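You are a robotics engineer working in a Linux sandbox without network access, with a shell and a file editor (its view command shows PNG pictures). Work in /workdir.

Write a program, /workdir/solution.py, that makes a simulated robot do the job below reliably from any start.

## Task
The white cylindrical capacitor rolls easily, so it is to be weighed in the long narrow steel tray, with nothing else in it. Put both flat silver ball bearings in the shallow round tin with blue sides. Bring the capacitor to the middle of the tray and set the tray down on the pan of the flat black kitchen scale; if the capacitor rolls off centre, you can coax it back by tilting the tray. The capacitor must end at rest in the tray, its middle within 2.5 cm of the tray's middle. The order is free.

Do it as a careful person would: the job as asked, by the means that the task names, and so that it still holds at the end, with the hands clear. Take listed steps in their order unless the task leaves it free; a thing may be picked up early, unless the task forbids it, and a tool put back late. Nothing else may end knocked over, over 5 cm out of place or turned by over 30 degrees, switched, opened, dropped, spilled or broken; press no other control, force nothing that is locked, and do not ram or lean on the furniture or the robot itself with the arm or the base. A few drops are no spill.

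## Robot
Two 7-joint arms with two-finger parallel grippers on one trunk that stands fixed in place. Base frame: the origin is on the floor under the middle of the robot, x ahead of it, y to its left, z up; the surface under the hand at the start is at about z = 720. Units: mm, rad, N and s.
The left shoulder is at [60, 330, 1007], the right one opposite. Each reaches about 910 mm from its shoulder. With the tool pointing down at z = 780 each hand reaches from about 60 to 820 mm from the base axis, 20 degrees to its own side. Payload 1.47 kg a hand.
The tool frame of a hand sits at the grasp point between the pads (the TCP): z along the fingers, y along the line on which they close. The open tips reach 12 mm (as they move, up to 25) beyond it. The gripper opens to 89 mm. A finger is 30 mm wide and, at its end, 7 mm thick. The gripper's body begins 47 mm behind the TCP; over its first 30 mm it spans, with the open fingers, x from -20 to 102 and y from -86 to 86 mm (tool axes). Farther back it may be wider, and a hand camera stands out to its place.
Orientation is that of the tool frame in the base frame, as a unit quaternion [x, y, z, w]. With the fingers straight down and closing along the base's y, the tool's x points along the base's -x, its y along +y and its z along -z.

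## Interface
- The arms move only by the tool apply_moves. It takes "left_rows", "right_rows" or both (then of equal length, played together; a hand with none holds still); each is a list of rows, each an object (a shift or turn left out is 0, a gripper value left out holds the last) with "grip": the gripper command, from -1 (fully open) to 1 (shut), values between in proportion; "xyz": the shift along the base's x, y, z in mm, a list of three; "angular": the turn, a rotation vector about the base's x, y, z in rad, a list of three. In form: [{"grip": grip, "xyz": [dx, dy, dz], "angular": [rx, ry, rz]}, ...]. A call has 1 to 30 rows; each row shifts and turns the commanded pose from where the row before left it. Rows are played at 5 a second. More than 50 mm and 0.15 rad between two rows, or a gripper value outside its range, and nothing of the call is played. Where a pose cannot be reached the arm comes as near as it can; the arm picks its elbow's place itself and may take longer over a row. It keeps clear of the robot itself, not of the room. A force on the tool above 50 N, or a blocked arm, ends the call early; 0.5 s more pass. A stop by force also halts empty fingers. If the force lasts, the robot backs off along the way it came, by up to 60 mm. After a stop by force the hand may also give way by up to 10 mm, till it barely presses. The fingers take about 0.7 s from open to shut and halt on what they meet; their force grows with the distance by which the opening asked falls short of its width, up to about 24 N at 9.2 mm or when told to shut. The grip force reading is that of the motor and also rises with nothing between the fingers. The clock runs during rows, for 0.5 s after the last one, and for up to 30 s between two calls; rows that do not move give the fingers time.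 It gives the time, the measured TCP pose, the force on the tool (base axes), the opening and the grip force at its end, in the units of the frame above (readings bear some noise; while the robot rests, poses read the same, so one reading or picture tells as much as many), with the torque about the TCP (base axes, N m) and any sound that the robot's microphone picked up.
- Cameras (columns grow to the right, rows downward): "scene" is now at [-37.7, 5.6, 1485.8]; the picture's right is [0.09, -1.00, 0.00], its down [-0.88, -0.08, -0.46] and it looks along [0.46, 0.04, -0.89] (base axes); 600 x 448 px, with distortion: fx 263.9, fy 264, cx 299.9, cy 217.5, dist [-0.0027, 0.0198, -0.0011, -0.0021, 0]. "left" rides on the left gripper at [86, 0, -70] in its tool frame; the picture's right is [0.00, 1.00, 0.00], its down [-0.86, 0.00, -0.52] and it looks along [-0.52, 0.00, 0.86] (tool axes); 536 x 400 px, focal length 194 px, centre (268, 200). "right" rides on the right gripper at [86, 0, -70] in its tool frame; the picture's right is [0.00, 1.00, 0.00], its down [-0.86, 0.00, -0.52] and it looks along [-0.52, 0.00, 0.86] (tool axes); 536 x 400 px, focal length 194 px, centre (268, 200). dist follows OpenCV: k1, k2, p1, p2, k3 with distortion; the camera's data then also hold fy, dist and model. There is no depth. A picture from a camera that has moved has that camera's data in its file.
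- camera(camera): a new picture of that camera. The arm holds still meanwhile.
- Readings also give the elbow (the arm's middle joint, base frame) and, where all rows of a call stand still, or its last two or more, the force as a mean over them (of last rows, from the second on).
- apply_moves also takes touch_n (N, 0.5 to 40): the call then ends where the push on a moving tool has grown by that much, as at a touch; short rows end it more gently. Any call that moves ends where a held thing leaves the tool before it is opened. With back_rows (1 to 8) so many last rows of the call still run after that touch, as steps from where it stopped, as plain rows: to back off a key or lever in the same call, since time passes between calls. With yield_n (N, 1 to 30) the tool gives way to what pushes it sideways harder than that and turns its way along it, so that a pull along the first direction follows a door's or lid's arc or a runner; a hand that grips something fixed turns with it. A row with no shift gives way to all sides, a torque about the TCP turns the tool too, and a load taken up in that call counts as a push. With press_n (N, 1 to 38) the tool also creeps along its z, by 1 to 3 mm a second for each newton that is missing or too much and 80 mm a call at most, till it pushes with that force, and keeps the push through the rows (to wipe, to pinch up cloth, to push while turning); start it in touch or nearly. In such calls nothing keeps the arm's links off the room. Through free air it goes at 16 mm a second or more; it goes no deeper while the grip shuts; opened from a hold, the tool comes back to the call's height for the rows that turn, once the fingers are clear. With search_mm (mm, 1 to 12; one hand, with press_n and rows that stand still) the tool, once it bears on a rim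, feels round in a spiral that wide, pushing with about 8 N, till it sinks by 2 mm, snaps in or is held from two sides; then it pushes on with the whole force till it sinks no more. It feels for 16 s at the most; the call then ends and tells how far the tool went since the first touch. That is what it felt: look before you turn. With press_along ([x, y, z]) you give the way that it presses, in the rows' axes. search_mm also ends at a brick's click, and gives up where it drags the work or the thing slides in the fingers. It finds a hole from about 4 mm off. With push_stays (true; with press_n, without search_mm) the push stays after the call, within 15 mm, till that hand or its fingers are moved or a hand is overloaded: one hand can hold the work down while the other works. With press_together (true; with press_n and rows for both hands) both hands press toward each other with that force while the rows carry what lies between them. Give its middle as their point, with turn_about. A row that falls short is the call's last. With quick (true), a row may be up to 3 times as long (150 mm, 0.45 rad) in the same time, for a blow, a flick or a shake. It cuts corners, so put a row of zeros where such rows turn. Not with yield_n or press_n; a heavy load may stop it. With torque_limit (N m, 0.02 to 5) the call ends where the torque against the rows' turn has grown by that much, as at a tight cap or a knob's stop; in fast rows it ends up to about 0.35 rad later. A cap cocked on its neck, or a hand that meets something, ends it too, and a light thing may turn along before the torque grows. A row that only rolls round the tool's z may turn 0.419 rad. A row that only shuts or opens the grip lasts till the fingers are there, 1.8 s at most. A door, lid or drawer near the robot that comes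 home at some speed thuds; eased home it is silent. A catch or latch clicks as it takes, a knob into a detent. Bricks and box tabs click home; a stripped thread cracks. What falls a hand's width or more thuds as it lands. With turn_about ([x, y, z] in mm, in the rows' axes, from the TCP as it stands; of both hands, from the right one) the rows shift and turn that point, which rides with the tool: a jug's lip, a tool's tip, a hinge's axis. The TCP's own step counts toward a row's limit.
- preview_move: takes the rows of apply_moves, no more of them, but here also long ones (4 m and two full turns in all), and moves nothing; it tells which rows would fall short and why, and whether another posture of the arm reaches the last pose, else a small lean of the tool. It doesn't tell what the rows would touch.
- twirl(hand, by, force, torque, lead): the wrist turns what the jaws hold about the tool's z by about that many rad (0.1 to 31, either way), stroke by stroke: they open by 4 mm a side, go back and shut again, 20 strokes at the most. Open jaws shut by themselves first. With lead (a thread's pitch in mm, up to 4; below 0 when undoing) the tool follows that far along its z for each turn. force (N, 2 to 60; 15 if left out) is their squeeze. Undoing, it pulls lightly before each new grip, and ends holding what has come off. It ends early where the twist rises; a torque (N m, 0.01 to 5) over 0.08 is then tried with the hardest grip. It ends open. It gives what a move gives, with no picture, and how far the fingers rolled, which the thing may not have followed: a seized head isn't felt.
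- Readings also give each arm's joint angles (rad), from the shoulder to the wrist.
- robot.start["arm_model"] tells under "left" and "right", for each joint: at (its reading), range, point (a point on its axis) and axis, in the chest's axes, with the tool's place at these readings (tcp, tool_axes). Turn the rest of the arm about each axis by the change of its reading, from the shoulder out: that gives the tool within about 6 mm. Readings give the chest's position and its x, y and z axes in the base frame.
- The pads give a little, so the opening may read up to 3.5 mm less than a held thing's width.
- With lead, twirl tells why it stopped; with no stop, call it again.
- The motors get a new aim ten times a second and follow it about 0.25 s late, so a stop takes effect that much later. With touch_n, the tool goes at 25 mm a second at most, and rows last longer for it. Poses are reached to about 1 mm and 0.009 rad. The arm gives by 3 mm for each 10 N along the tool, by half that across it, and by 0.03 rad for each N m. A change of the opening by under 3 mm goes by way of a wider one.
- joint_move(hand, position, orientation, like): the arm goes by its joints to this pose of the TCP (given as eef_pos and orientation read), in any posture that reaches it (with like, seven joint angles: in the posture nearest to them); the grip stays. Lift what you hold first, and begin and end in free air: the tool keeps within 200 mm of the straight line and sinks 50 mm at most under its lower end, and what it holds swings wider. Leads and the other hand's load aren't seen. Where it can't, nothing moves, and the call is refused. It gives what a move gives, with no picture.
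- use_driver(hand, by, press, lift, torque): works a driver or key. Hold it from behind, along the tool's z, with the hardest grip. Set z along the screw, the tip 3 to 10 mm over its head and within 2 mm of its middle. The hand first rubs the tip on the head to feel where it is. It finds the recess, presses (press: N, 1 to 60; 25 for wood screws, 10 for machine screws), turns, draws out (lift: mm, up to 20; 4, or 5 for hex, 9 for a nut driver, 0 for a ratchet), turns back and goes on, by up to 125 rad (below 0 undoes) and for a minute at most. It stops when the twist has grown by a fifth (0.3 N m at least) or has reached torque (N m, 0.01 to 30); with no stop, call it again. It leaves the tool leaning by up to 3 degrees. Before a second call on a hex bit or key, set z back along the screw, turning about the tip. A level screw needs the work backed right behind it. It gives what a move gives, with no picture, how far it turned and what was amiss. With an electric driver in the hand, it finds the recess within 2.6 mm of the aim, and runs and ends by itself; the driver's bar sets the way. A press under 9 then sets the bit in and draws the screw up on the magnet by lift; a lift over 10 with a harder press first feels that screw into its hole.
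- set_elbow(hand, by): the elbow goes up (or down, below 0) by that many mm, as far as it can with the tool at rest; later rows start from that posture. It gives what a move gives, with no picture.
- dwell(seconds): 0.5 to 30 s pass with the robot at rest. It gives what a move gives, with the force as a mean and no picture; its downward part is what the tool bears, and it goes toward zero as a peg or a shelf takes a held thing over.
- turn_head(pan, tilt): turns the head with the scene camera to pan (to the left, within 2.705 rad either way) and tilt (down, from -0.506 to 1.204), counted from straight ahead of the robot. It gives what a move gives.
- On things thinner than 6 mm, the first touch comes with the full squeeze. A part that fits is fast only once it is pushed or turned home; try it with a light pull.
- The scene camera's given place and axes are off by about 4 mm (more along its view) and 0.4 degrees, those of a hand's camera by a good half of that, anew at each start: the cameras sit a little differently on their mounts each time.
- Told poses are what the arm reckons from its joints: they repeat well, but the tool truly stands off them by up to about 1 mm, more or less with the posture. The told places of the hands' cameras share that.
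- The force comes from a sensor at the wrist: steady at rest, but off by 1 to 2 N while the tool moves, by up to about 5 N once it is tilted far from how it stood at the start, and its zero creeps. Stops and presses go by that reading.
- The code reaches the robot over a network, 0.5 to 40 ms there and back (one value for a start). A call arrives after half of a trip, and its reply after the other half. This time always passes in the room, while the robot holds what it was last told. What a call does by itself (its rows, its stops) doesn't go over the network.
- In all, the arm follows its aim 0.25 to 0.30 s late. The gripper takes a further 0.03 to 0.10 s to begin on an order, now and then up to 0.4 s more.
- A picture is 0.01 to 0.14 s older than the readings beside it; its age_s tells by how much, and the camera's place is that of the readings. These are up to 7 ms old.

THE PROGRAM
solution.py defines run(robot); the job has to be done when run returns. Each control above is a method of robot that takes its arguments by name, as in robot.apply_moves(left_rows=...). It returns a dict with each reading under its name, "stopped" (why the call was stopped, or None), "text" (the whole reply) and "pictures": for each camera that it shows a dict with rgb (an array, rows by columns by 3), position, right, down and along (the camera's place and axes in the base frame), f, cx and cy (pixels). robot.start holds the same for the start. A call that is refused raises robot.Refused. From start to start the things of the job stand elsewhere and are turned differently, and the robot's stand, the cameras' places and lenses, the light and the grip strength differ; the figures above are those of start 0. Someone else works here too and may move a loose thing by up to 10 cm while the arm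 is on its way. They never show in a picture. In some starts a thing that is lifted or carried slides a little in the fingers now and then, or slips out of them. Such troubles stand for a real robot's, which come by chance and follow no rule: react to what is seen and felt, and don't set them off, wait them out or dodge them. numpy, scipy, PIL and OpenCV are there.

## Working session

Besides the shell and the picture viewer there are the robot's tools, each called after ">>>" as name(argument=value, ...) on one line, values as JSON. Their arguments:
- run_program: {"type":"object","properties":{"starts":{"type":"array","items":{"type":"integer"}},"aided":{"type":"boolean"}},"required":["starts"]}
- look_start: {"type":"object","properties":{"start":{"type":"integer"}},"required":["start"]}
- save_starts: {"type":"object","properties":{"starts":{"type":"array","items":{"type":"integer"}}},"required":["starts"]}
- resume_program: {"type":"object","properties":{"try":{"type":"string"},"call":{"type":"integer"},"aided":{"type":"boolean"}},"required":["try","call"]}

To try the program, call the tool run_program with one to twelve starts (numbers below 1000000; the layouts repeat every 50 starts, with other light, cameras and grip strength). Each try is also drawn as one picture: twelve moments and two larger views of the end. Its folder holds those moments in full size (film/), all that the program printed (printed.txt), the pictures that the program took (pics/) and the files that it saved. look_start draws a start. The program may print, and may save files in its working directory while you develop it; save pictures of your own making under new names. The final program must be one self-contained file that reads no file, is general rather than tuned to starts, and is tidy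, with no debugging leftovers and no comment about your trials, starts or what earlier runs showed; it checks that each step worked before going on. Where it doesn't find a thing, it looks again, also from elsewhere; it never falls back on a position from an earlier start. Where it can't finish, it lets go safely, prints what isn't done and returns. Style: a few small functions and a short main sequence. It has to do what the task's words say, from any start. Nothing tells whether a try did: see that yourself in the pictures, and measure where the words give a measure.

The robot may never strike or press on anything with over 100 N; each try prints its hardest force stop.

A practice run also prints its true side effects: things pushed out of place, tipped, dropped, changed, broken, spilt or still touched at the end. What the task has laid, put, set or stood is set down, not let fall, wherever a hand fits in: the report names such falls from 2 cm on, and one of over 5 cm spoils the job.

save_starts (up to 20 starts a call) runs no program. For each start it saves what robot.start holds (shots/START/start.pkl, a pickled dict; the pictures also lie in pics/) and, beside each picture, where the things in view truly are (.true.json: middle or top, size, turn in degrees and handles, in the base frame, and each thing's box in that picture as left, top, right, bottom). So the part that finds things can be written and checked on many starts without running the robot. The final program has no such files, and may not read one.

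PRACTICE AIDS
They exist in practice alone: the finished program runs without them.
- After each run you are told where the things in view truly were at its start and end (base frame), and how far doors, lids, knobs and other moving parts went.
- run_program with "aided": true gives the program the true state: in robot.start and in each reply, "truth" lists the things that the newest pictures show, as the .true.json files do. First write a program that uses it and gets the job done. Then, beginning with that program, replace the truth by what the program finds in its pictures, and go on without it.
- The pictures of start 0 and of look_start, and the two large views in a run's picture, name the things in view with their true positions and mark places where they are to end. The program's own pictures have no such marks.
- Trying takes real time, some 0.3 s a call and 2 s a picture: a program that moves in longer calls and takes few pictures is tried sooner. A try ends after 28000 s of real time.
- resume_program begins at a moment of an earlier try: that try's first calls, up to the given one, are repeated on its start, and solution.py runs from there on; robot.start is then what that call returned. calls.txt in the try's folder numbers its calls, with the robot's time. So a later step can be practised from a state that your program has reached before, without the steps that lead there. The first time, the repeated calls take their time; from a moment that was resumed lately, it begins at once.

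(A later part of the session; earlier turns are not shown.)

>>> run_program(starts=[30,31,32,33,34,35,36,37,38,39])

```text
start 30: the program ran to its end; ended at 366 s after 225 calls; force stops 0; side effects: none; picture: runs/033_start30/film.png
truly, at the start (base frame, mm): ball bearing middle [678.0, 52.0, 727.0], turned 103.0 degrees; shallow liner tin middle [454.0, 114.0, 731.0], turned 166.0 degrees; ball bearing middle [691.0, -7.0, 727.0], turned 103.0 degrees; new fan capacitor middle [642.0, 168.0, 734.0], turned 103.0 degrees; steel iron tray top [673.0, 71.0, 722.0], turned 103.0 degrees; steel iron tray middle [673.0, 71.0, 727.0], turned 103.0 degrees; kitchen scale pan top [702.0, -220.0, 738.0], turned 90.0 degrees; steel varnish cup middle [535.0, -180.0, 751.0], turned 90.0 degrees; open varnish tin middle [535.0, -290.0, 763.0], turned 90.0 degrees; wiping rag middle [534.0, -27.0, 723.0], its own corners [[595.0, -90.0, 723.0], [584.0, 38.0, 723.0], [476.0, 35.0, 724.0], [487.0, -93.0, 723.0]], 100% lying open; motor shell middle [320.0, -160.0, 734.0], turned 90.0 degrees; rewound round stator middle [320.0, -20.0, 738.0], turned 90.0 degrees; kitchen scale middle [720.0, -220.0, 729.0], turned 90.0 degrees; fan rotor middle [320.0, 219.0, 743.0], turned 90.0 degrees; fibre slot wedge middle [508.0, 189.0, 721.0], turned 104.0 degrees; fibre slot wedge middle [527.0, 185.0, 721.0], turned 96.0 degrees
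truly, at the end (base frame, mm): ball bearing middle [441.0, 95.0, 729.0], turned -178.0 degrees; shallow liner tin middle [452.0, 110.0, 731.0], turned 166.0 degrees; ball bearing middle [463.0, 124.0, 729.0], turned 2.0 degrees; new fan capacitor middle [696.0, -217.0, 753.0], turned 99.0 degrees; steel iron tray top [703.0, -215.0, 740.0], turned 99.0 degrees; steel iron tray middle [703.0, -215.0, 745.0], turned 99.0 degrees; kitchen scale pan top [702.0, -220.0, 738.0], turned 90.0 degrees; open varnish tin middle [535.0, -290.0, 763.0], turned 90.0 degrees; insulation film square middle [545.0, 392.0, 720.0], its own corners [[558.0, 382.0, 720.0], [556.0, 405.0, 720.0], [532.0, 403.0, 720.0], [534.0, 380.0, 720.0]], 100% lying open; insulation film square middle [545.0, 356.0, 720.0], its own corners [[554.0, 342.0, 720.0], [559.0, 365.0, 720.0], [536.0, 370.0, 720.0], [531.0, 348.0, 720.0]], 100% lying open; insulation film square middle [507.0, 400.0, 720.0], its own corners [[523.0, 403.0, 720.0], [504.0, 417.0, 720.0], [491.0, 397.0, 720.0], [509.0, 384.0, 720.0]], 100% lying open; insulation film square middle [507.0, 364.0, 720.0], its own corners [[523.0, 363.0, 720.0], [509.0, 381.0, 720.0], [490.0, 366.0, 720.0], [504.0, 348.0, 720.0]], 100% lying open; insulation film square middle [545.0, 320.0, 720.0], its own corners [[550.0, 304.0, 720.0], [561.0, 324.0, 720.0], [540.0, 336.0, 720.0], [529.0, 316.0, 720.0]], 100% lying open; insulation film square middle [507.0, 328.0, 720.0], its own corners [[522.0, 322.0, 720.0], [514.0, 343.0, 720.0], [492.0, 335.0, 720.0], [500.0, 313.0, 720.0]], 100% lying open; pressboard terminal plate middle [710.0, -420.0, 722.0], turned 90.0 degrees; bearing cup middle [615.0, 528.0, 728.0], turned 90.0 degrees
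truly, parts that move: kitchen scale tare button slides from 0 (shut) to 2 (open) mm: -0 at the start, -0 to -0 on the way, -0 at the end
Done.

start 31: the program ran to its end; ended at 425 s after 258 calls; force stops 0; side effects: none; picture: runs/033_start31/film.png
truly, at the start (base frame, mm): ball bearing middle [806.0, 80.0, 727.0], turned 130.0 degrees; shallow liner tin middle [493.0, 118.0, 731.0], turned -19.0 degrees; ball bearing middle [844.0, 34.0, 727.0], turned 130.0 degrees; new fan capacitor middle [722.0, 167.0, 734.0], turned 130.0 degrees; steel iron tray top [793.0, 95.0, 722.0], turned 130.0 degrees; steel iron tray middle [793.0, 95.0, 727.0], turned 130.0 degrees; kitchen scale pan top [752.0, -220.0, 738.0], turned 90.0 degrees; steel varnish cup middle [585.0, -180.0, 751.0], turned 90.0 degrees; open varnish tin middle [585.0, -290.0, 763.0], turned 90.0 degrees; fibre slot wedge middle [558.0, 189.0, 721.0], turned 104.0 degrees; fibre slot wedge middle [577.0, 185.0, 721.0], turned 96.0 degrees; fibre slot wedge middle [596.0, 189.0, 721.0], turned 88.0 degrees; kitchen scale middle [770.0, -220.0, 729.0], turned 90.0 degrees; wiping rag middle [584.0, -27.0, 723.0], its own corners [[645.0, -90.0, 723.0], [634.0, 38.0, 723.0], [526.0, 35.0, 724.0], [537.0, -93.0, 723.0]], 100% lying open; fibre slot wedge middle [615.0, 185.0, 721.0], turned 80.0 degrees; insulation film square middle [595.0, 320.0, 720.0], its own corners [[600.0, 304.0, 720.0], [611.0, 324.0, 720.0], [590.0, 336.0, 720.0], [579.0, 316.0, 720.0]], 100% lying open
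truly, at the end (base frame, mm): ball bearing middle [482.0, 100.0, 729.0], turned -158.0 degrees; shallow liner tin middle [492.0, 117.0, 731.0], turned -19.0 degrees; ball bearing middle [502.0, 132.0, 729.0], turned -2.0 degrees; new fan capacitor middle [756.0, -219.0, 753.0], turned 109.0 degrees; steel iron tray top [755.0, -218.0, 740.0], turned 109.0 degrees; steel iron tray middle [755.0, -218.0, 745.0], turned 109.0 degrees; kitchen scale pan top [752.0, -220.0, 738.0], turned 90.0 degrees; open varnish tin middle [585.0, -290.0, 763.0], turned 90.0 degrees; insulation film square middle [595.0, 392.0, 720.0], its own corners [[608.0, 382.0, 720.0], [606.0, 405.0, 720.0], [582.0, 403.0, 720.0], [584.0, 380.0, 720.0]], 100% lying open; insulation film square middle [557.0, 400.0, 720.0], its own corners [[573.0, 403.0, 720.0], [554.0, 417.0, 720.0], [541.0, 397.0, 720.0], [559.0, 384.0, 720.0]], 100% lying open; insulation film square middle [595.0, 356.0, 720.0], its own corners [[604.0, 342.0, 720.0], [609.0, 365.0, 720.0], [586.0, 370.0, 720.0], [581.0, 348.0, 720.0]], 100% lying open; insulation film square middle [557.0, 364.0, 720.0], its own corners [[573.0, 363.0, 720.0], [559.0, 381.0, 720.0], [540.0, 366.0, 720.0], [554.0, 348.0, 720.0]], 100% lying open; insulation film square middle [557.0, 328.0, 720.0], its own corners [[572.0, 322.0, 720.0], [564.0, 343.0, 720.0], [542.0, 335.0, 720.0], [550.0, 313.0, 720.0]], 100% lying open; insulation film square middle [595.0, 320.0, 720.0], its own corners [[600.0, 304.0, 720.0], [611.0, 324.0, 720.0], [590.0, 336.0, 720.0], [579.0, 316.0, 720.0]], 100% lying open; bearing cup middle [665.0, 528.0, 728.0], turned 90.0 degrees; pressboard terminal plate middle [760.0, -420.0, 722.0], turned 90.0 degrees
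truly, parts that move: kitchen scale tare button slides from 0 (shut) to 2 (open) mm: -0 at the start, -0 to -0 on the way, -0 at the end; vice jaw slides from 0 (shut) to 80 (open) mm: 0 at the start, 0 to 0 on the way, 0 at the end
Done.

start 32: the program ran to its end; ended at 461 s after 278 calls; force stops 0; side effects: none; picture: runs/033_start32/film.png
truly, at the start (base frame, mm): ball bearing middle [728.0, 44.0, 727.0], turned 102.0 degrees; shallow liner tin middle [497.0, 86.0, 731.0], turned -84.0 degrees; ball bearing middle [741.0, -15.0, 727.0], turned 102.0 degrees; new fan capacitor middle [694.0, 160.0, 734.0], turned 102.0 degrees; steel iron tray top [724.0, 63.0, 722.0], turned 102.0 degrees; steel iron tray middle [724.0, 63.0, 727.0], turned 102.0 degrees; kitchen scale pan top [752.0, -270.0, 738.0], turned 90.0 degrees; fan rotor middle [370.0, 169.0, 743.0], turned 90.0 degrees; rewound round stator middle [370.0, -70.0, 738.0], turned 90.0 degrees; motor shell middle [370.0, -210.0, 734.0], turned 90.0 degrees; steel varnish cup middle [585.0, -230.0, 751.0], turned 90.0 degrees; wiping rag middle [584.0, -77.0, 723.0], its own corners [[645.0, -140.0, 723.0], [634.0, -12.0, 723.0], [526.0, -15.0, 724.0], [537.0, -143.0, 723.0]], 100% lying open; insulation film square middle [557.0, 278.0, 720.0], its own corners [[572.0, 272.0, 720.0], [564.0, 293.0, 720.0], [542.0, 285.0, 720.0], [550.0, 263.0, 720.0]], 100% lying open; open varnish tin middle [585.0, -340.0, 763.0], turned 90.0 degrees; insulation film square middle [595.0, 270.0, 720.0], its own corners [[600.0, 254.0, 720.0], [611.0, 274.0, 720.0], [590.0, 286.0, 720.0], [579.0, 266.0, 720.0]], 100% lying open; insulation film square middle [557.0, 314.0, 720.0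], its own corners [[573.0, 313.0, 720.0], [559.0, 331.0, 720.0], [540.0, 316.0, 720.0], [555.0, 298.0, 720.0]], 100% lying open
truly, at the end (base frame, mm): ball bearing middle [488.0, 71.0, 729.0], turned 177.0 degrees; shallow liner tin middle [500.0, 85.0, 731.0], turned -87.0 degrees; ball bearing middle [513.0, 98.0, 729.0], turned -14.0 degrees; new fan capacitor middle [759.0, -266.0, 753.0], turned 110.0 degrees; steel iron tray top [753.0, -268.0, 740.0], turned 110.0 degrees; steel iron tray middle [753.0, -268.0, 745.0], turned 110.0 degrees; kitchen scale pan top [752.0, -270.0, 738.0], turned 90.0 degrees; open varnish tin middle [585.0, -340.0, 763.0], turned 90.0 degrees; insulation film square middle [595.0, 342.0, 720.0], its own corners [[608.0, 332.0, 720.0], [606.0, 355.0, 720.0], [582.0, 353.0, 720.0], [584.0, 330.0, 720.0]], 100% lying open; insulation film square middle [557.0, 350.0, 720.0], its own corners [[573.0, 353.0, 720.0], [554.0, 367.0, 720.0], [541.0, 347.0, 720.0], [559.0, 334.0, 720.0]], 100% lying open; bearing cup middle [665.0, 478.0, 728.0], turned 90.0 degrees; insulation film square middle [557.0, 314.0, 720.0], its own corners [[573.0, 313.0, 720.0], [559.0, 331.0, 720.0], [540.0, 316.0, 720.0], [555.0, 298.0, 720.0]], 100% lying open; insulation film square middle [595.0, 306.0, 720.0], its own corners [[604.0, 292.0, 720.0], [609.0, 315.0, 720.0], [586.0, 320.0, 720.0], [581.0, 298.0, 720.0]], 100% lying open; steel varnish cup middle [585.0, -230.0, 751.0], turned 90.0 degrees; insulation film square middle [557.0, 278.0, 720.0], its own corners [[572.0, 272.0, 720.0], [564.0, 293.0, 720.0], [542.0, 285.0, 720.0], [550.0, 263.0, 720.0]], 100% lying open; boost knob middle [550.0, 623.0, 796.0], turned to 0.0 degrees (shut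 0.0, open 160.0)
truly, parts that move: boost knob turns from 0 (shut) to 160 (open) degrees: 0 at the start, 0 to 0 on the way, 0 at the end; kitchen scale tare button slides from 0 (shut) to 2 (open) mm: -0 at the start, -0 to -0 on the way, -0 at the end; vice jaw slides from 0 (shut) to 80 (open) mm: 0 at the start, 0 to 0 on the way, 0 at the end
Done.

start 33: the program ran to its end; ended at 1234 s after 849 calls; force stops 0; side effects: none; picture: runs/033_start33/film.png
truly, at the start (base frame, mm): ball bearing middle [837.0, 39.0, 727.0], turned 84.0 degrees; shallow liner tin middle [687.0, 128.0, 731.0], turned -50.0 degrees; ball bearing middle [831.0, -20.0, 727.0], turned 84.0 degrees; new fan capacitor middle [841.0, 161.0, 734.0], turned 84.0 degrees; steel iron tray top [839.0, 59.0, 722.0], turned 84.0 degrees; steel iron tray middle [839.0, 59.0, 727.0], turned 84.0 degrees; kitchen scale pan top [752.0, -220.0, 738.0], turned 90.0 degrees; steel varnish cup middle [585.0, -180.0, 751.0], turned 90.0 degrees; motor shell middle [370.0, -160.0, 734.0], turned 90.0 degrees; open varnish tin middle [585.0, -290.0, 763.0], turned 90.0 degrees; rewound round stator middle [370.0, -20.0, 738.0], turned 90.0 degrees; fan rotor middle [370.0, 219.0, 743.0], turned 90.0 degrees; wiping rag middle [584.0, -27.0, 723.0], its own corners [[645.0, -90.0, 723.0], [634.0, 38.0, 723.0], [526.0, 35.0, 724.0], [537.0, -93.0, 723.0]], 100% lying open; paint brush middle [370.0, -400.0, 728.0], turned -180.0 degrees; fibre slot wedge middle [558.0, 189.0, 721.0], turned 104.0 degrees; fibre slot wedge middle [577.0, 185.0, 721.0], turned 96.0 degrees
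truly, at the end (base frame, mm): ball bearing middle [675.0, 110.0, 729.0], turned 160.0 degrees; shallow liner tin middle [686.0, 126.0, 731.0], turned -50.0 degrees; ball bearing middle [831.0, -20.0, 727.0], turned 84.0 degrees; new fan capacitor middle [837.0, 59.0, 735.0], turned 84.0 degrees; steel iron tray top [839.0, 59.0, 722.0], turned 84.0 degrees; steel iron tray middle [839.0, 59.0, 727.0], turned 84.0 degrees; kitchen scale pan top [752.0, -220.0, 738.0], turned 90.0 degrees; open varnish tin middle [585.0, -290.0, 763.0], turned 90.0 degrees; insulation film square middle [595.0, 392.0, 720.0], its own corners [[608.0, 382.0, 720.0], [606.0, 405.0, 720.0], [582.0, 403.0, 720.0], [584.0, 380.0, 720.0]], 100% lying open; insulation film square middle [557.0, 400.0, 720.0], its own corners [[573.0, 403.0, 720.0], [554.0, 417.0, 720.0], [541.0, 397.0, 720.0], [559.0, 384.0, 720.0]], 100% lying open; insulation film square middle [595.0, 356.0, 720.0], its own corners [[604.0, 342.0, 720.0], [609.0, 365.0, 720.0], [586.0, 370.0, 720.0], [581.0, 348.0, 720.0]], 100% lying open; insulation film square middle [557.0, 364.0, 720.0], its own corners [[573.0, 363.0, 720.0], [559.0, 381.0, 720.0], [540.0, 366.0, 720.0], [554.0, 348.0, 720.0]], 100% lying open; insulation film square middle [557.0, 328.0, 720.0], its own corners [[572.0, 322.0, 720.0], [564.0, 343.0, 720.0], [542.0, 335.0, 720.0], [550.0, 313.0, 720.0]], 100% lying open; insulation film square middle [595.0, 320.0, 720.0], its own corners [[600.0, 304.0, 720.0], [611.0, 324.0, 720.0], [590.0, 336.0, 720.0], [579.0, 316.0, 720.0]], 100% lying open; bearing cup middle [665.0, 528.0, 728.0], turned 90.0 degrees; pressboard terminal plate middle [760.0, -420.0, 722.0], turned 90.0 degrees
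truly, parts that move: kitchen scale tare button slides from 0 (shut) to 2 (open) mm: -0 at the start, -0 to -0 on the way, -0 at the end
bearings_in_tin: the tray is out of reach
bearings_in_tin: the tray is out of reach
bearings_in_tin: the tray is out of reach
bearings_in_tin: the tray is out of reach
bearings_in_tin: the tray is out of reach
bearings_in_tin: the tray is out of reach
bearings_in_tin: the tray is out of reach
bearings_in_tin: the tray is out of reach
tray_on_scale: the tray is out of reach
tray_on_scale: the tray is out of reach
tray_on_scale: the tray is out of reach
tray_on_scale: the tray is out of reach
tray_on_scale: the tray is out of reach
tray_on_scale: the tray is out of reach
tray_on_scale: the tray is out of reach
tray_on_scale: the tray is out of reach
tray_on_scale: the tray is out of reach
bearings_in_tin: the tray is out of reach
bearings_in_tin: the tray is out of reach
bearings_in_tin: the tray is out of reach
bearings_in_tin: the tray is out of reach
bearings_in_tin: the tray is out of reach
bearings_in_tin: the tray is out of reach
bearings_in_tin: the tray is out of reach
bearings_in_tin: the tray is out of reach
bearings_in_tin: the tray is out of reach
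bearings_in_tin: the tray is out of reach
tray_on_scale: the tray is out of reach
tray_on_scale: the tray is out of reach
tray_on_scale: the tray is out of reach
tray_on_scale: the tray is out of reach
tray_on_scale: the tray is out of reach
tray_on_scale: the tray is out of reach
tray_on_scale: the tray is out of reach
tray_on_scale: the tray is out of reach
tray_on_scale: the tray is out of reach
tray_on_scale: the tray is out of reach
bearings_in_tin: the tray is out of reach
bearings_in_tin: the tray is out of reach
bearings_in_tin: the tray is out of reach
bearings_in_tin: the tray is out of reach
bearings_in_tin: the tray is out of reach
bearings_in_tin: the tray is out of reach
bearings_in_tin: the tray is out of reach
bearings_in_tin: the tray is out of reach
bearings_in_tin: the tray is out of reach
bearings_in_tin: the tray is out of reach
tray_on_scale: the tray is out of reach
tray_on_scale: the tray is out of reach
tray_on_scale: the tray is out of reach
tray_on_scale: the tray is out of reach
tray_on_scale: the tray is out of reach
tray_on_scale: the tray is out of reach
tray_on_scale: the tray is out of reach
tray_on_scale: the tray is out of reach
tray_on_scale: the tray is out of reach
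tray_on_scale: the tray is out of reach
Not done, or not checked again: bearings in tin, tray on scale.

start 34: the program ran to its end; ended at 561 s after 336 calls; force stops 0; side effects: none; picture: runs/033_start34/film.png
truly, at the start (base frame, mm): ball bearing middle [672.0, -22.0, 727.0], turned 95.0 degrees; shallow liner tin middle [468.0, 78.0, 731.0], turned -93.0 degrees; ball bearing middle [676.0, -81.0, 727.0], turned 95.0 degrees; new fan capacitor middle [653.0, 98.0, 734.0], turned 95.0 degrees; steel iron tray top [670.0, -2.0, 722.0], turned 95.0 degrees; steel iron tray middle [670.0, -2.0, 727.0], turned 95.0 degrees; kitchen scale pan top [702.0, -270.0, 738.0], turned 90.0 degrees; steel varnish cup middle [535.0, -230.0, 751.0], turned 90.0 degrees; open varnish tin middle [535.0, -340.0, 763.0], turned 90.0 degrees; insulation film square middle [545.0, 270.0, 720.0], its own corners [[550.0, 254.0, 720.0], [561.0, 274.0, 720.0], [540.0, 286.0, 720.0], [529.0, 266.0, 720.0]], 100% lying open; insulation film square middle [545.0, 306.0, 720.0], its own corners [[554.0, 292.0, 720.0], [559.0, 315.0, 720.0], [536.0, 320.0, 720.0], [531.0, 298.0, 720.0]], 100% lying open; insulation film square middle [507.0, 278.0, 720.0], its own corners [[522.0, 272.0, 720.0], [514.0, 293.0, 720.0], [492.0, 285.0, 720.0], [500.0, 263.0, 720.0]], 100% lying open; fibre slot wedge middle [565.0, 135.0, 721.0], turned 80.0 degrees; fibre slot wedge middle [546.0, 139.0, 721.0], turned 88.0 degrees; insulation film square middle [545.0, 342.0, 720.0], its own corners [[558.0, 332.0, 720.0], [556.0, 355.0, 720.0], [532.0, 353.0, 720.0], [534.0, 330.0, 720.0]], 100% lying open; insulation film square middle [507.0, 314.0, 720.0], its own corners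 [[523.0, 313.0, 720.0], [509.0, 331.0, 720.0], [490.0, 316.0, 720.0], [505.0, 298.0, 720.0]], 100% lying open
truly, at the end (base frame, mm): ball bearing middle [459.0, 90.0, 729.0], turned 130.0 degrees; shallow liner tin middle [470.0, 76.0, 731.0], turned -92.0 degrees; ball bearing middle [483.0, 62.0, 729.0], turned -155.0 degrees; new fan capacitor middle [696.0, -267.0, 753.0], turned 100.0 degrees; steel iron tray top [701.0, -266.0, 740.0], turned 100.0 degrees; steel iron tray middle [701.0, -266.0, 745.0], turned 100.0 degrees; kitchen scale pan top [702.0, -270.0, 738.0], turned 90.0 degrees; open varnish tin middle [535.0, -340.0, 763.0], turned 90.0 degrees; bearing cup middle [615.0, 478.0, 728.0], turned 90.0 degrees; insulation film square middle [545.0, 342.0, 720.0], its own corners [[558.0, 332.0, 720.0], [556.0, 355.0, 720.0], [532.0, 353.0, 720.0], [534.0, 330.0, 720.0]], 100% lying open; insulation film square middle [507.0, 350.0, 720.0], its own corners [[523.0, 353.0, 720.0], [504.0, 367.0, 720.0], [491.0, 347.0, 720.0], [509.0, 334.0, 720.0]], 100% lying open; insulation film square middle [545.0, 306.0, 720.0], its own corners [[554.0, 292.0, 720.0], [559.0, 315.0, 720.0], [536.0, 320.0, 720.0], [531.0, 298.0, 720.0]], 100% lying open; insulation film square middle [507.0, 314.0, 720.0], its own corners [[523.0, 313.0, 720.0], [509.0, 331.0, 720.0], [490.0, 316.0, 720.0], [505.0, 298.0, 720.0]], 100% lying open; small motor rotor middle [731.0, 404.0, 740.0], turned 152.0 degrees; wooden tool handle middle [647.0, 536.0, 733.0], turned -168.0 degrees; purple slot pick middle [577.0, 551.0, 730.0], turned -175.0 degrees
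truly, parts that move: kitchen scale tare button slides from 0 (shut) to 2 (open) mm: -0 at the start, -0 to -0 on the way, -0 at the end; vice jaw slides from 0 (shut) to 80 (open) mm: 0 at the start, 0 to 0 on the way, 0 at the end
bearings_in_tin: stopped in row 15 (right hand): the held thing left the tool; the commanded pose is now the measured one
tray_on_scale: the fingers lost their hold
tray_on_scale: stopped in row 12 (left hand): the held thing left the tool; the commanded pose is now the measured one
Done.

start 35: the program ran to its end; ended at 485 s after 296 calls; force stops 0; side effects: none; picture: runs/033_start35/film.png
truly, at the start (base frame, mm): ball bearing middle [728.0, 50.0, 727.0], turned 93.0 degrees; shallow liner tin middle [587.0, 150.0, 731.0], turned 112.0 degrees; ball bearing middle [731.0, -10.0, 727.0], turned 93.0 degrees; new fan capacitor middle [713.0, 170.0, 734.0], turned 93.0 degrees; steel iron tray top [727.0, 70.0, 722.0], turned 93.0 degrees; steel iron tray middle [727.0, 70.0, 727.0], turned 93.0 degrees; kitchen scale pan top [702.0, -170.0, 738.0], turned 90.0 degrees; steel varnish cup middle [535.0, -130.0, 751.0], turned 90.0 degrees; open varnish tin middle [535.0, -240.0, 763.0], turned 90.0 degrees; motor shell middle [320.0, -110.0, 734.0], turned 90.0 degrees; fibre slot wedge middle [508.0, 239.0, 721.0], turned 104.0 degrees; fibre slot wedge middle [527.0, 235.0, 721.0], turned 96.0 degrees; fibre slot wedge middle [546.0, 239.0, 721.0], turned 88.0 degrees; fibre slot wedge middle [565.0, 235.0, 721.0], turned 80.0 degrees; fan rotor middle [320.0, 269.0, 743.0], turned 90.0 degrees; wiping rag middle [534.0, 23.0, 723.0], its own corners [[595.0, -41.0, 723.0], [584.0, 88.0, 723.0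], [476.0, 85.0, 724.0], [487.0, -44.0, 723.0]], 100% lying open
truly, at the end (base frame, mm): ball bearing middle [577.0, 131.0, 729.0], turned -176.0 degrees; shallow liner tin middle [586.0, 147.0, 731.0], turned 112.0 degrees; ball bearing middle [595.0, 162.0, 729.0], turned 3.0 degrees; new fan capacitor middle [701.0, -168.0, 752.0], turned 90.0 degrees; steel iron tray top [702.0, -168.0, 740.0], turned 90.0 degrees; steel iron tray middle [702.0, -168.0, 745.0], turned 90.0 degrees; kitchen scale pan top [702.0, -170.0, 738.0], turned 90.0 degrees; insulation film square middle [545.0, 406.0, 720.0], its own corners [[554.0, 392.0, 720.0], [559.0, 415.0, 720.0], [536.0, 420.0, 720.0], [531.0, 398.0, 720.0]], 100% lying open; insulation film square middle [545.0, 370.0, 720.0], its own corners [[550.0, 354.0, 720.0], [561.0, 374.0, 720.0], [540.0, 386.0, 720.0], [529.0, 366.0, 720.0]], 100% lying open; insulation film square middle [545.0, 442.0, 720.0], its own corners [[558.0, 431.0, 720.0], [556.0, 454.0, 720.0], [532.0, 453.0, 720.0], [534.0, 430.0, 720.0]], 100% lying open; insulation film square middle [507.0, 414.0, 720.0], its own corners [[524.0, 412.0, 720.0], [509.0, 430.0, 720.0], [490.0, 416.0, 720.0], [505.0, 398.0, 720.0]], 100% lying open; insulation film square middle [507.0, 378.0, 720.0], its own corners [[522.0, 372.0, 720.0], [514.0, 393.0, 720.0], [492.0, 384.0, 720.0], [500.0, 363.0, 720.0]], 100% lying open; insulation film square middle [507.0, 450.0, 720.0], its own corners [[523.0, 453.0, 720.0], [504.0, 466.0, 720.0], [491.0, 447.0, 720.0], [510.0, 434.0, 720.0]], 100% lying open; open varnish tin middle [535.0, -240.0, 763.0], turned 90.0 degrees; pressboard terminal plate middle [710.0, -370.0, 722.0], turned 90.0 degrees; small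 motor rotor middle [731.0, 504.0, 740.0], turned 152.0 degrees
truly, parts that move: kitchen scale tare button slides from 0 (shut) to 2 (open) mm: -0 at the start, -0 to -0 on the way, -0 at the end
tray_on_scale: stopped in row 12 (right hand): the held thing left the tool; the commanded pose is now the measured one
Done.

start 36: the program ran to its end; ended at 458 s after 272 calls; force stops 0; side effects: none; picture: runs/033_start36/film.png
truly, at the start (base frame, mm): ball bearing middle [759.0, 59.0, 727.0], turned 120.0 degrees; shallow liner tin middle [552.0, 91.0, 731.0], turned -179.0 degrees; ball bearing middle [789.0, 7.0, 727.0], turned 120.0 degrees; new fan capacitor middle [690.0, 159.0, 734.0], turned 120.0 degrees; steel iron tray top [749.0, 76.0, 722.0], turned 120.0 degrees; steel iron tray middle [749.0, 76.0, 727.0], turned 120.0 degrees; kitchen scale pan top [702.0, -220.0, 738.0], turned 90.0 degrees; steel varnish cup middle [535.0, -180.0, 751.0], turned 90.0 degrees; open varnish tin middle [535.0, -290.0, 763.0], turned 90.0 degrees; wiping rag middle [534.0, -27.0, 723.0], its own corners [[595.0, -91.0, 723.0], [584.0, 38.0, 723.0], [476.0, 35.0, 724.0], [487.0, -94.0, 723.0]], 100% lying open; fan rotor middle [320.0, 219.0, 743.0], turned 90.0 degrees; motor shell middle [320.0, -160.0, 734.0], turned 90.0 degrees; fibre slot wedge middle [508.0, 189.0, 721.0], turned 104.0 degrees; kitchen scale middle [720.0, -220.0, 729.0], turned 90.0 degrees; fibre slot wedge middle [527.0, 185.0, 721.0], turned 96.0 degrees; fibre slot wedge middle [546.0, 189.0, 721.0], turned 88.0 degrees
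truly, at the end (base frame, mm): ball bearing middle [542.0, 72.0, 729.0], turned -165.0 degrees; shallow liner tin middle [552.0, 88.0, 731.0], turned -179.0 degrees; ball bearing middle [564.0, 103.0, 729.0], turned -1.0 degrees; new fan capacitor middle [711.0, -219.0, 753.0], turned 89.0 degrees; steel iron tray top [704.0, -220.0, 740.0], turned 89.0 degrees; steel iron tray middle [704.0, -220.0, 745.0], turned 89.0 degrees; kitchen scale pan top [702.0, -220.0, 738.0], turned 90.0 degrees; open varnish tin middle [535.0, -290.0, 763.0], turned 90.0 degrees; insulation film square middle [545.0, 392.0, 720.0], its own corners [[558.0, 381.0, 720.0], [556.0, 404.0, 720.0], [532.0, 403.0, 720.0], [534.0, 380.0, 720.0]], 100% lying open; insulation film square middle [545.0, 356.0, 720.0], its own corners [[554.0, 342.0, 720.0], [559.0, 365.0, 720.0], [536.0, 370.0, 720.0], [531.0, 348.0, 720.0]], 100% lying open; insulation film square middle [507.0, 400.0, 720.0], its own corners [[523.0, 403.0, 720.0], [504.0, 416.0, 720.0], [491.0, 397.0, 720.0], [510.0, 384.0, 720.0]], 100% lying open; insulation film square middle [507.0, 364.0, 720.0], its own corners [[524.0, 362.0, 720.0], [509.0, 380.0, 720.0], [490.0, 366.0, 720.0], [505.0, 348.0, 720.0]], 100% lying open; insulation film square middle [545.0, 320.0, 720.0], its own corners [[550.0, 304.0, 720.0], [561.0, 324.0, 720.0], [540.0, 336.0, 720.0], [529.0, 316.0, 720.0]], 100% lying open; insulation film square middle [507.0, 328.0, 720.0], its own corners [[522.0, 322.0, 720.0], [514.0, 343.0, 720.0], [492.0, 334.0, 720.0], [500.0, 313.0, 720.0]], 100% lying open; bearing cup middle [615.0, 528.0, 728.0], turned 90.0 degrees; pressboard terminal plate middle [710.0, -420.0, 722.0], turned 90.0 degrees
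truly, parts that move: kitchen scale tare button slides from 0 (shut) to 2 (open) mm: -0 at the start, -0 to -0 on the way, -0 at the end
tray_on_scale: stopped in row 12 (left hand): the held thing left the tool; the commanded pose is now the measured one
Done.

start 37: the program ran to its end; ended at 412 s after 245 calls; force stops 0; side effects: none; picture: runs/033_start37/film.png
truly, at the start (base frame, mm): ball bearing middle [727.0, 68.0, 727.0], turned 124.0 degrees; shallow liner tin middle [429.0, 110.0, 731.0], turned 29.0 degrees; ball bearing middle [761.0, 18.0, 727.0], turned 124.0 degrees; new fan capacitor middle [652.0, 162.0, 734.0], turned 124.0 degrees; steel iron tray top [716.0, 84.0, 722.0], turned 125.0 degrees; steel iron tray middle [716.0, 84.0, 727.0], turned 125.0 degrees; kitchen scale pan top [702.0, -220.0, 738.0], turned 90.0 degrees; steel varnish cup middle [535.0, -180.0, 751.0], turned 90.0 degrees; motor shell middle [320.0, -160.0, 734.0], turned 90.0 degrees; fan rotor middle [320.0, 219.0, 743.0], turned 90.0 degrees; wiping rag middle [534.0, -27.0, 723.0], its own corners [[595.0, -91.0, 723.0], [584.0, 38.0, 723.0], [476.0, 35.0, 724.0], [487.0, -94.0, 723.0]], 100% lying open; rewound round stator middle [320.0, -20.0, 738.0], turned 90.0 degrees; open varnish tin middle [535.0, -290.0, 763.0], turned 90.0 degrees; fibre slot wedge middle [508.0, 189.0, 721.0], turned 104.0 degrees; fibre slot wedge middle [527.0, 185.0, 721.0], turned 96.0 degrees; fibre slot wedge middle [546.0, 189.0, 721.0], turned 88.0 degrees
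truly, at the end (base frame, mm): ball bearing middle [417.0, 91.0, 729.0], turned -171.0 degrees; shallow liner tin middle [428.0, 106.0, 731.0], turned 29.0 degrees; ball bearing middle [441.0, 118.0, 729.0], turned 25.0 degrees; new fan capacitor middle [696.0, -217.0, 753.0], turned 90.0 degrees; steel iron tray top [701.0, -217.0, 740.0], turned 90.0 degrees; steel iron tray middle [701.0, -217.0, 745.0], turned 90.0 degrees; kitchen scale pan top [702.0, -220.0, 738.0], turned 90.0 degrees; open varnish tin middle [535.0, -290.0, 763.0], turned 90.0 degrees; insulation film square middle [545.0, 392.0, 720.0], its own corners [[558.0, 381.0, 720.0], [556.0, 404.0, 720.0], [532.0, 403.0, 720.0], [534.0, 380.0, 720.0]], 100% lying open; insulation film square middle [545.0, 356.0, 720.0], its own corners [[554.0, 342.0, 720.0], [559.0, 365.0, 720.0], [536.0, 370.0, 720.0], [531.0, 348.0, 720.0]], 100% lying open; insulation film square middle [507.0, 400.0, 720.0], its own corners [[523.0, 403.0, 720.0], [504.0, 416.0, 720.0], [491.0, 397.0, 720.0], [510.0, 384.0, 720.0]], 100% lying open; insulation film square middle [507.0, 364.0, 720.0], its own corners [[524.0, 362.0, 720.0], [509.0, 380.0, 720.0], [490.0, 366.0, 720.0], [505.0, 348.0, 720.0]], 100% lying open; insulation film square middle [545.0, 320.0, 720.0], its own corners [[550.0, 304.0, 720.0], [561.0, 324.0, 720.0], [540.0, 336.0, 720.0], [529.0, 316.0, 720.0]], 100% lying open; insulation film square middle [507.0, 328.0, 720.0], its own corners [[522.0, 322.0, 720.0], [514.0, 343.0, 720.0], [492.0, 334.0, 720.0], [500.0, 313.0, 720.0]], 100% lying open; bearing cup middle [615.0, 528.0, 728.0], turned 90.0 degrees; pressboard terminal plate middle [710.0, -420.0, 722.0], turned 90.0 degrees
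truly, parts that move: kitchen scale tare button slides from 0 (shut) to 2 (open) mm: -0 at the start, -0 to -0 on the way, -0 at the end; vice jaw slides from 0 (shut) to 80 (open) mm: 0 at the start, 0 to 0 on the way, 0 at the end
Done.

start 38: the program ran to its end; ended at 393 s after 239 calls; force stops 0; side effects: none; picture: runs/033_start38/film.png
truly, at the start (base frame, mm): ball bearing middle [720.0, 100.0, 727.0], turned 90.0 degrees; shallow liner tin middle [439.0, 189.0, 731.0], turned -50.0 degrees; ball bearing middle [720.0, 40.0, 727.0], turned 90.0 degrees; new fan capacitor middle [711.0, 221.0, 734.0], turned 90.0 degrees; steel iron tray top [720.0, 120.0, 722.0], turned 90.0 degrees; steel iron tray middle [720.0, 120.0, 727.0], turned 90.0 degrees; kitchen scale pan top [702.0, -170.0, 738.0], turned 90.0 degrees; steel varnish cup middle [535.0, -130.0, 751.0], turned 90.0 degrees; open varnish tin middle [535.0, -240.0, 763.0], turned 90.0 degrees; motor shell middle [320.0, -110.0, 734.0], turned 90.0 degrees; wiping rag middle [534.0, 23.0, 723.0], its own corners [[595.0, -40.0, 723.0], [584.0, 88.0, 723.0], [476.0, 85.0, 724.0], [487.0, -43.0, 723.0]], 100% lying open; fan rotor middle [320.0, 269.0, 743.0], turned 90.0 degrees; fibre slot wedge middle [508.0, 239.0, 721.0], turned 104.0 degrees; rewound round stator middle [320.0, 30.0, 738.0], turned 90.0 degrees; fibre slot wedge middle [527.0, 235.0, 721.0], turned 96.0 degrees; kitchen scale middle [720.0, -170.0, 729.0], turned 90.0 degrees
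truly, at the end (base frame, mm): ball bearing middle [429.0, 171.0, 729.0], turned 161.0 degrees; shallow liner tin middle [438.0, 187.0, 731.0], turned -51.0 degrees; ball bearing middle [447.0, 201.0, 729.0], turned 1.0 degrees; new fan capacitor middle [699.0, -164.0, 753.0], turned 90.0 degrees; steel iron tray top [704.0, -168.0, 740.0], turned 90.0 degrees; steel iron tray middle [704.0, -168.0, 745.0], turned 90.0 degrees; kitchen scale pan top [702.0, -170.0, 738.0], turned 90.0 degrees; insulation film square middle [545.0, 406.0, 720.0], its own corners [[554.0, 392.0, 720.0], [559.0, 415.0, 720.0], [536.0, 420.0, 720.0], [531.0, 398.0, 720.0]], 100% lying open; insulation film square middle [545.0, 370.0, 720.0], its own corners [[550.0, 354.0, 720.0], [561.0, 374.0, 720.0], [540.0, 386.0, 720.0], [529.0, 366.0, 720.0]], 100% lying open; insulation film square middle [545.0, 442.0, 720.0], its own corners [[558.0, 432.0, 720.0], [556.0, 455.0, 720.0], [532.0, 453.0, 720.0], [534.0, 430.0, 720.0]], 100% lying open; insulation film square middle [507.0, 414.0, 720.0], its own corners [[523.0, 413.0, 720.0], [509.0, 431.0, 720.0], [490.0, 416.0, 720.0], [504.0, 398.0, 720.0]], 100% lying open; insulation film square middle [507.0, 378.0, 720.0], its own corners [[522.0, 372.0, 720.0], [514.0, 393.0, 720.0], [492.0, 385.0, 720.0], [500.0, 363.0, 720.0]], 100% lying open; insulation film square middle [507.0, 450.0, 720.0], its own corners [[523.0, 453.0, 720.0], [504.0, 467.0, 720.0], [491.0, 447.0, 720.0], [509.0, 434.0, 720.0]], 100% lying open; open varnish tin middle [535.0, -240.0, 763.0], turned 90.0 degrees; pressboard terminal plate middle [710.0, -370.0, 722.0], turned 90.0 degrees; small motor rotor middle [731.0, 504.0, 740.0], turned 152.0 degrees
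truly, parts that move: kitchen scale tare button slides from 0 (shut) to 2 (open) mm: -0 at the start, -0 to -0 on the way, -0 at the end
Done.

start 39: the program ran to its end; ended at 395 s after 244 calls; force stops 0; side effects: none; picture: runs/033_start39/film.png
truly, at the start (base frame, mm): ball bearing middle [720.0, 50.0, 727.0], turned 90.0 degrees; shallow liner tin middle [425.0, 123.0, 731.0], turned -117.0 degrees; ball bearing middle [720.0, -10.0, 727.0], turned 90.0 degrees; new fan capacitor middle [711.0, 171.0, 734.0], turned 90.0 degrees; steel iron tray top [720.0, 70.0, 722.0], turned 90.0 degrees; steel iron tray middle [720.0, 70.0, 727.0], turned 90.0 degrees; kitchen scale pan top [702.0, -220.0, 738.0], turned 90.0 degrees; steel varnish cup middle [535.0, -180.0, 751.0], turned 90.0 degrees; fibre slot wedge middle [508.0, 189.0, 721.0], turned 104.0 degrees; fibre slot wedge middle [527.0, 185.0, 721.0], turned 96.0 degrees; fibre slot wedge middle [546.0, 189.0, 721.0], turned 88.0 degrees; fibre slot wedge middle [565.0, 185.0, 721.0], turned 80.0 degrees; motor shell middle [320.0, -160.0, 734.0], turned 90.0 degrees; fan rotor middle [320.0, 219.0, 743.0], turned 90.0 degrees; open varnish tin middle [535.0, -290.0, 763.0], turned 90.0 degrees; rewound round stator middle [320.0, -20.0, 738.0], turned 90.0 degrees
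truly, at the end (base frame, mm): ball bearing middle [412.0, 105.0, 729.0], turned 175.0 degrees; shallow liner tin middle [424.0, 120.0, 731.0], turned -117.0 degrees; ball bearing middle [435.0, 134.0, 729.0], turned -6.0 degrees; new fan capacitor middle [703.0, -217.0, 752.0], turned 99.0 degrees; steel iron tray top [702.0, -218.0, 740.0], turned 100.0 degrees; steel iron tray middle [702.0, -218.0, 745.0], turned 100.0 degrees; kitchen scale pan top [702.0, -220.0, 738.0], turned 90.0 degrees; open varnish tin middle [535.0, -290.0, 763.0], turned 90.0 degrees; insulation film square middle [545.0, 392.0, 720.0], its own corners [[558.0, 381.0, 720.0], [556.0, 404.0, 720.0], [532.0, 403.0, 720.0], [534.0, 380.0, 720.0]], 100% lying open; insulation film square middle [545.0, 356.0, 720.0], its own corners [[554.0, 342.0, 720.0], [559.0, 365.0, 720.0], [536.0, 370.0, 720.0], [531.0, 348.0, 720.0]], 100% lying open; insulation film square middle [507.0, 400.0, 720.0], its own corners [[523.0, 403.0, 720.0], [504.0, 416.0, 720.0], [491.0, 397.0, 720.0], [510.0, 384.0, 720.0]], 100% lying open; insulation film square middle [507.0, 364.0, 720.0], its own corners [[524.0, 362.0, 720.0], [509.0, 380.0, 720.0], [490.0, 366.0, 720.0], [505.0, 348.0, 720.0]], 100% lying open; insulation film square middle [545.0, 320.0, 720.0], its own corners [[550.0, 304.0, 720.0], [561.0, 324.0, 720.0], [540.0, 336.0, 720.0], [529.0, 316.0, 720.0]], 100% lying open; insulation film square middle [507.0, 328.0, 720.0], its own corners [[522.0, 322.0, 720.0], [514.0, 343.0, 720.0], [492.0, 334.0, 720.0], [500.0, 313.0, 720.0]], 100% lying open; pressboard terminal plate middle [710.0, -420.0, 722.0], turned 90.0 degrees; bearing cup middle [615.0, 528.0, 728.0], turned 90.0 degrees
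truly, parts that move: kitchen scale tare button slides from 0 (shut) to 2 (open) mm: -0 at the start, -0 to -0 on the way, -0 at the end
Done.
```

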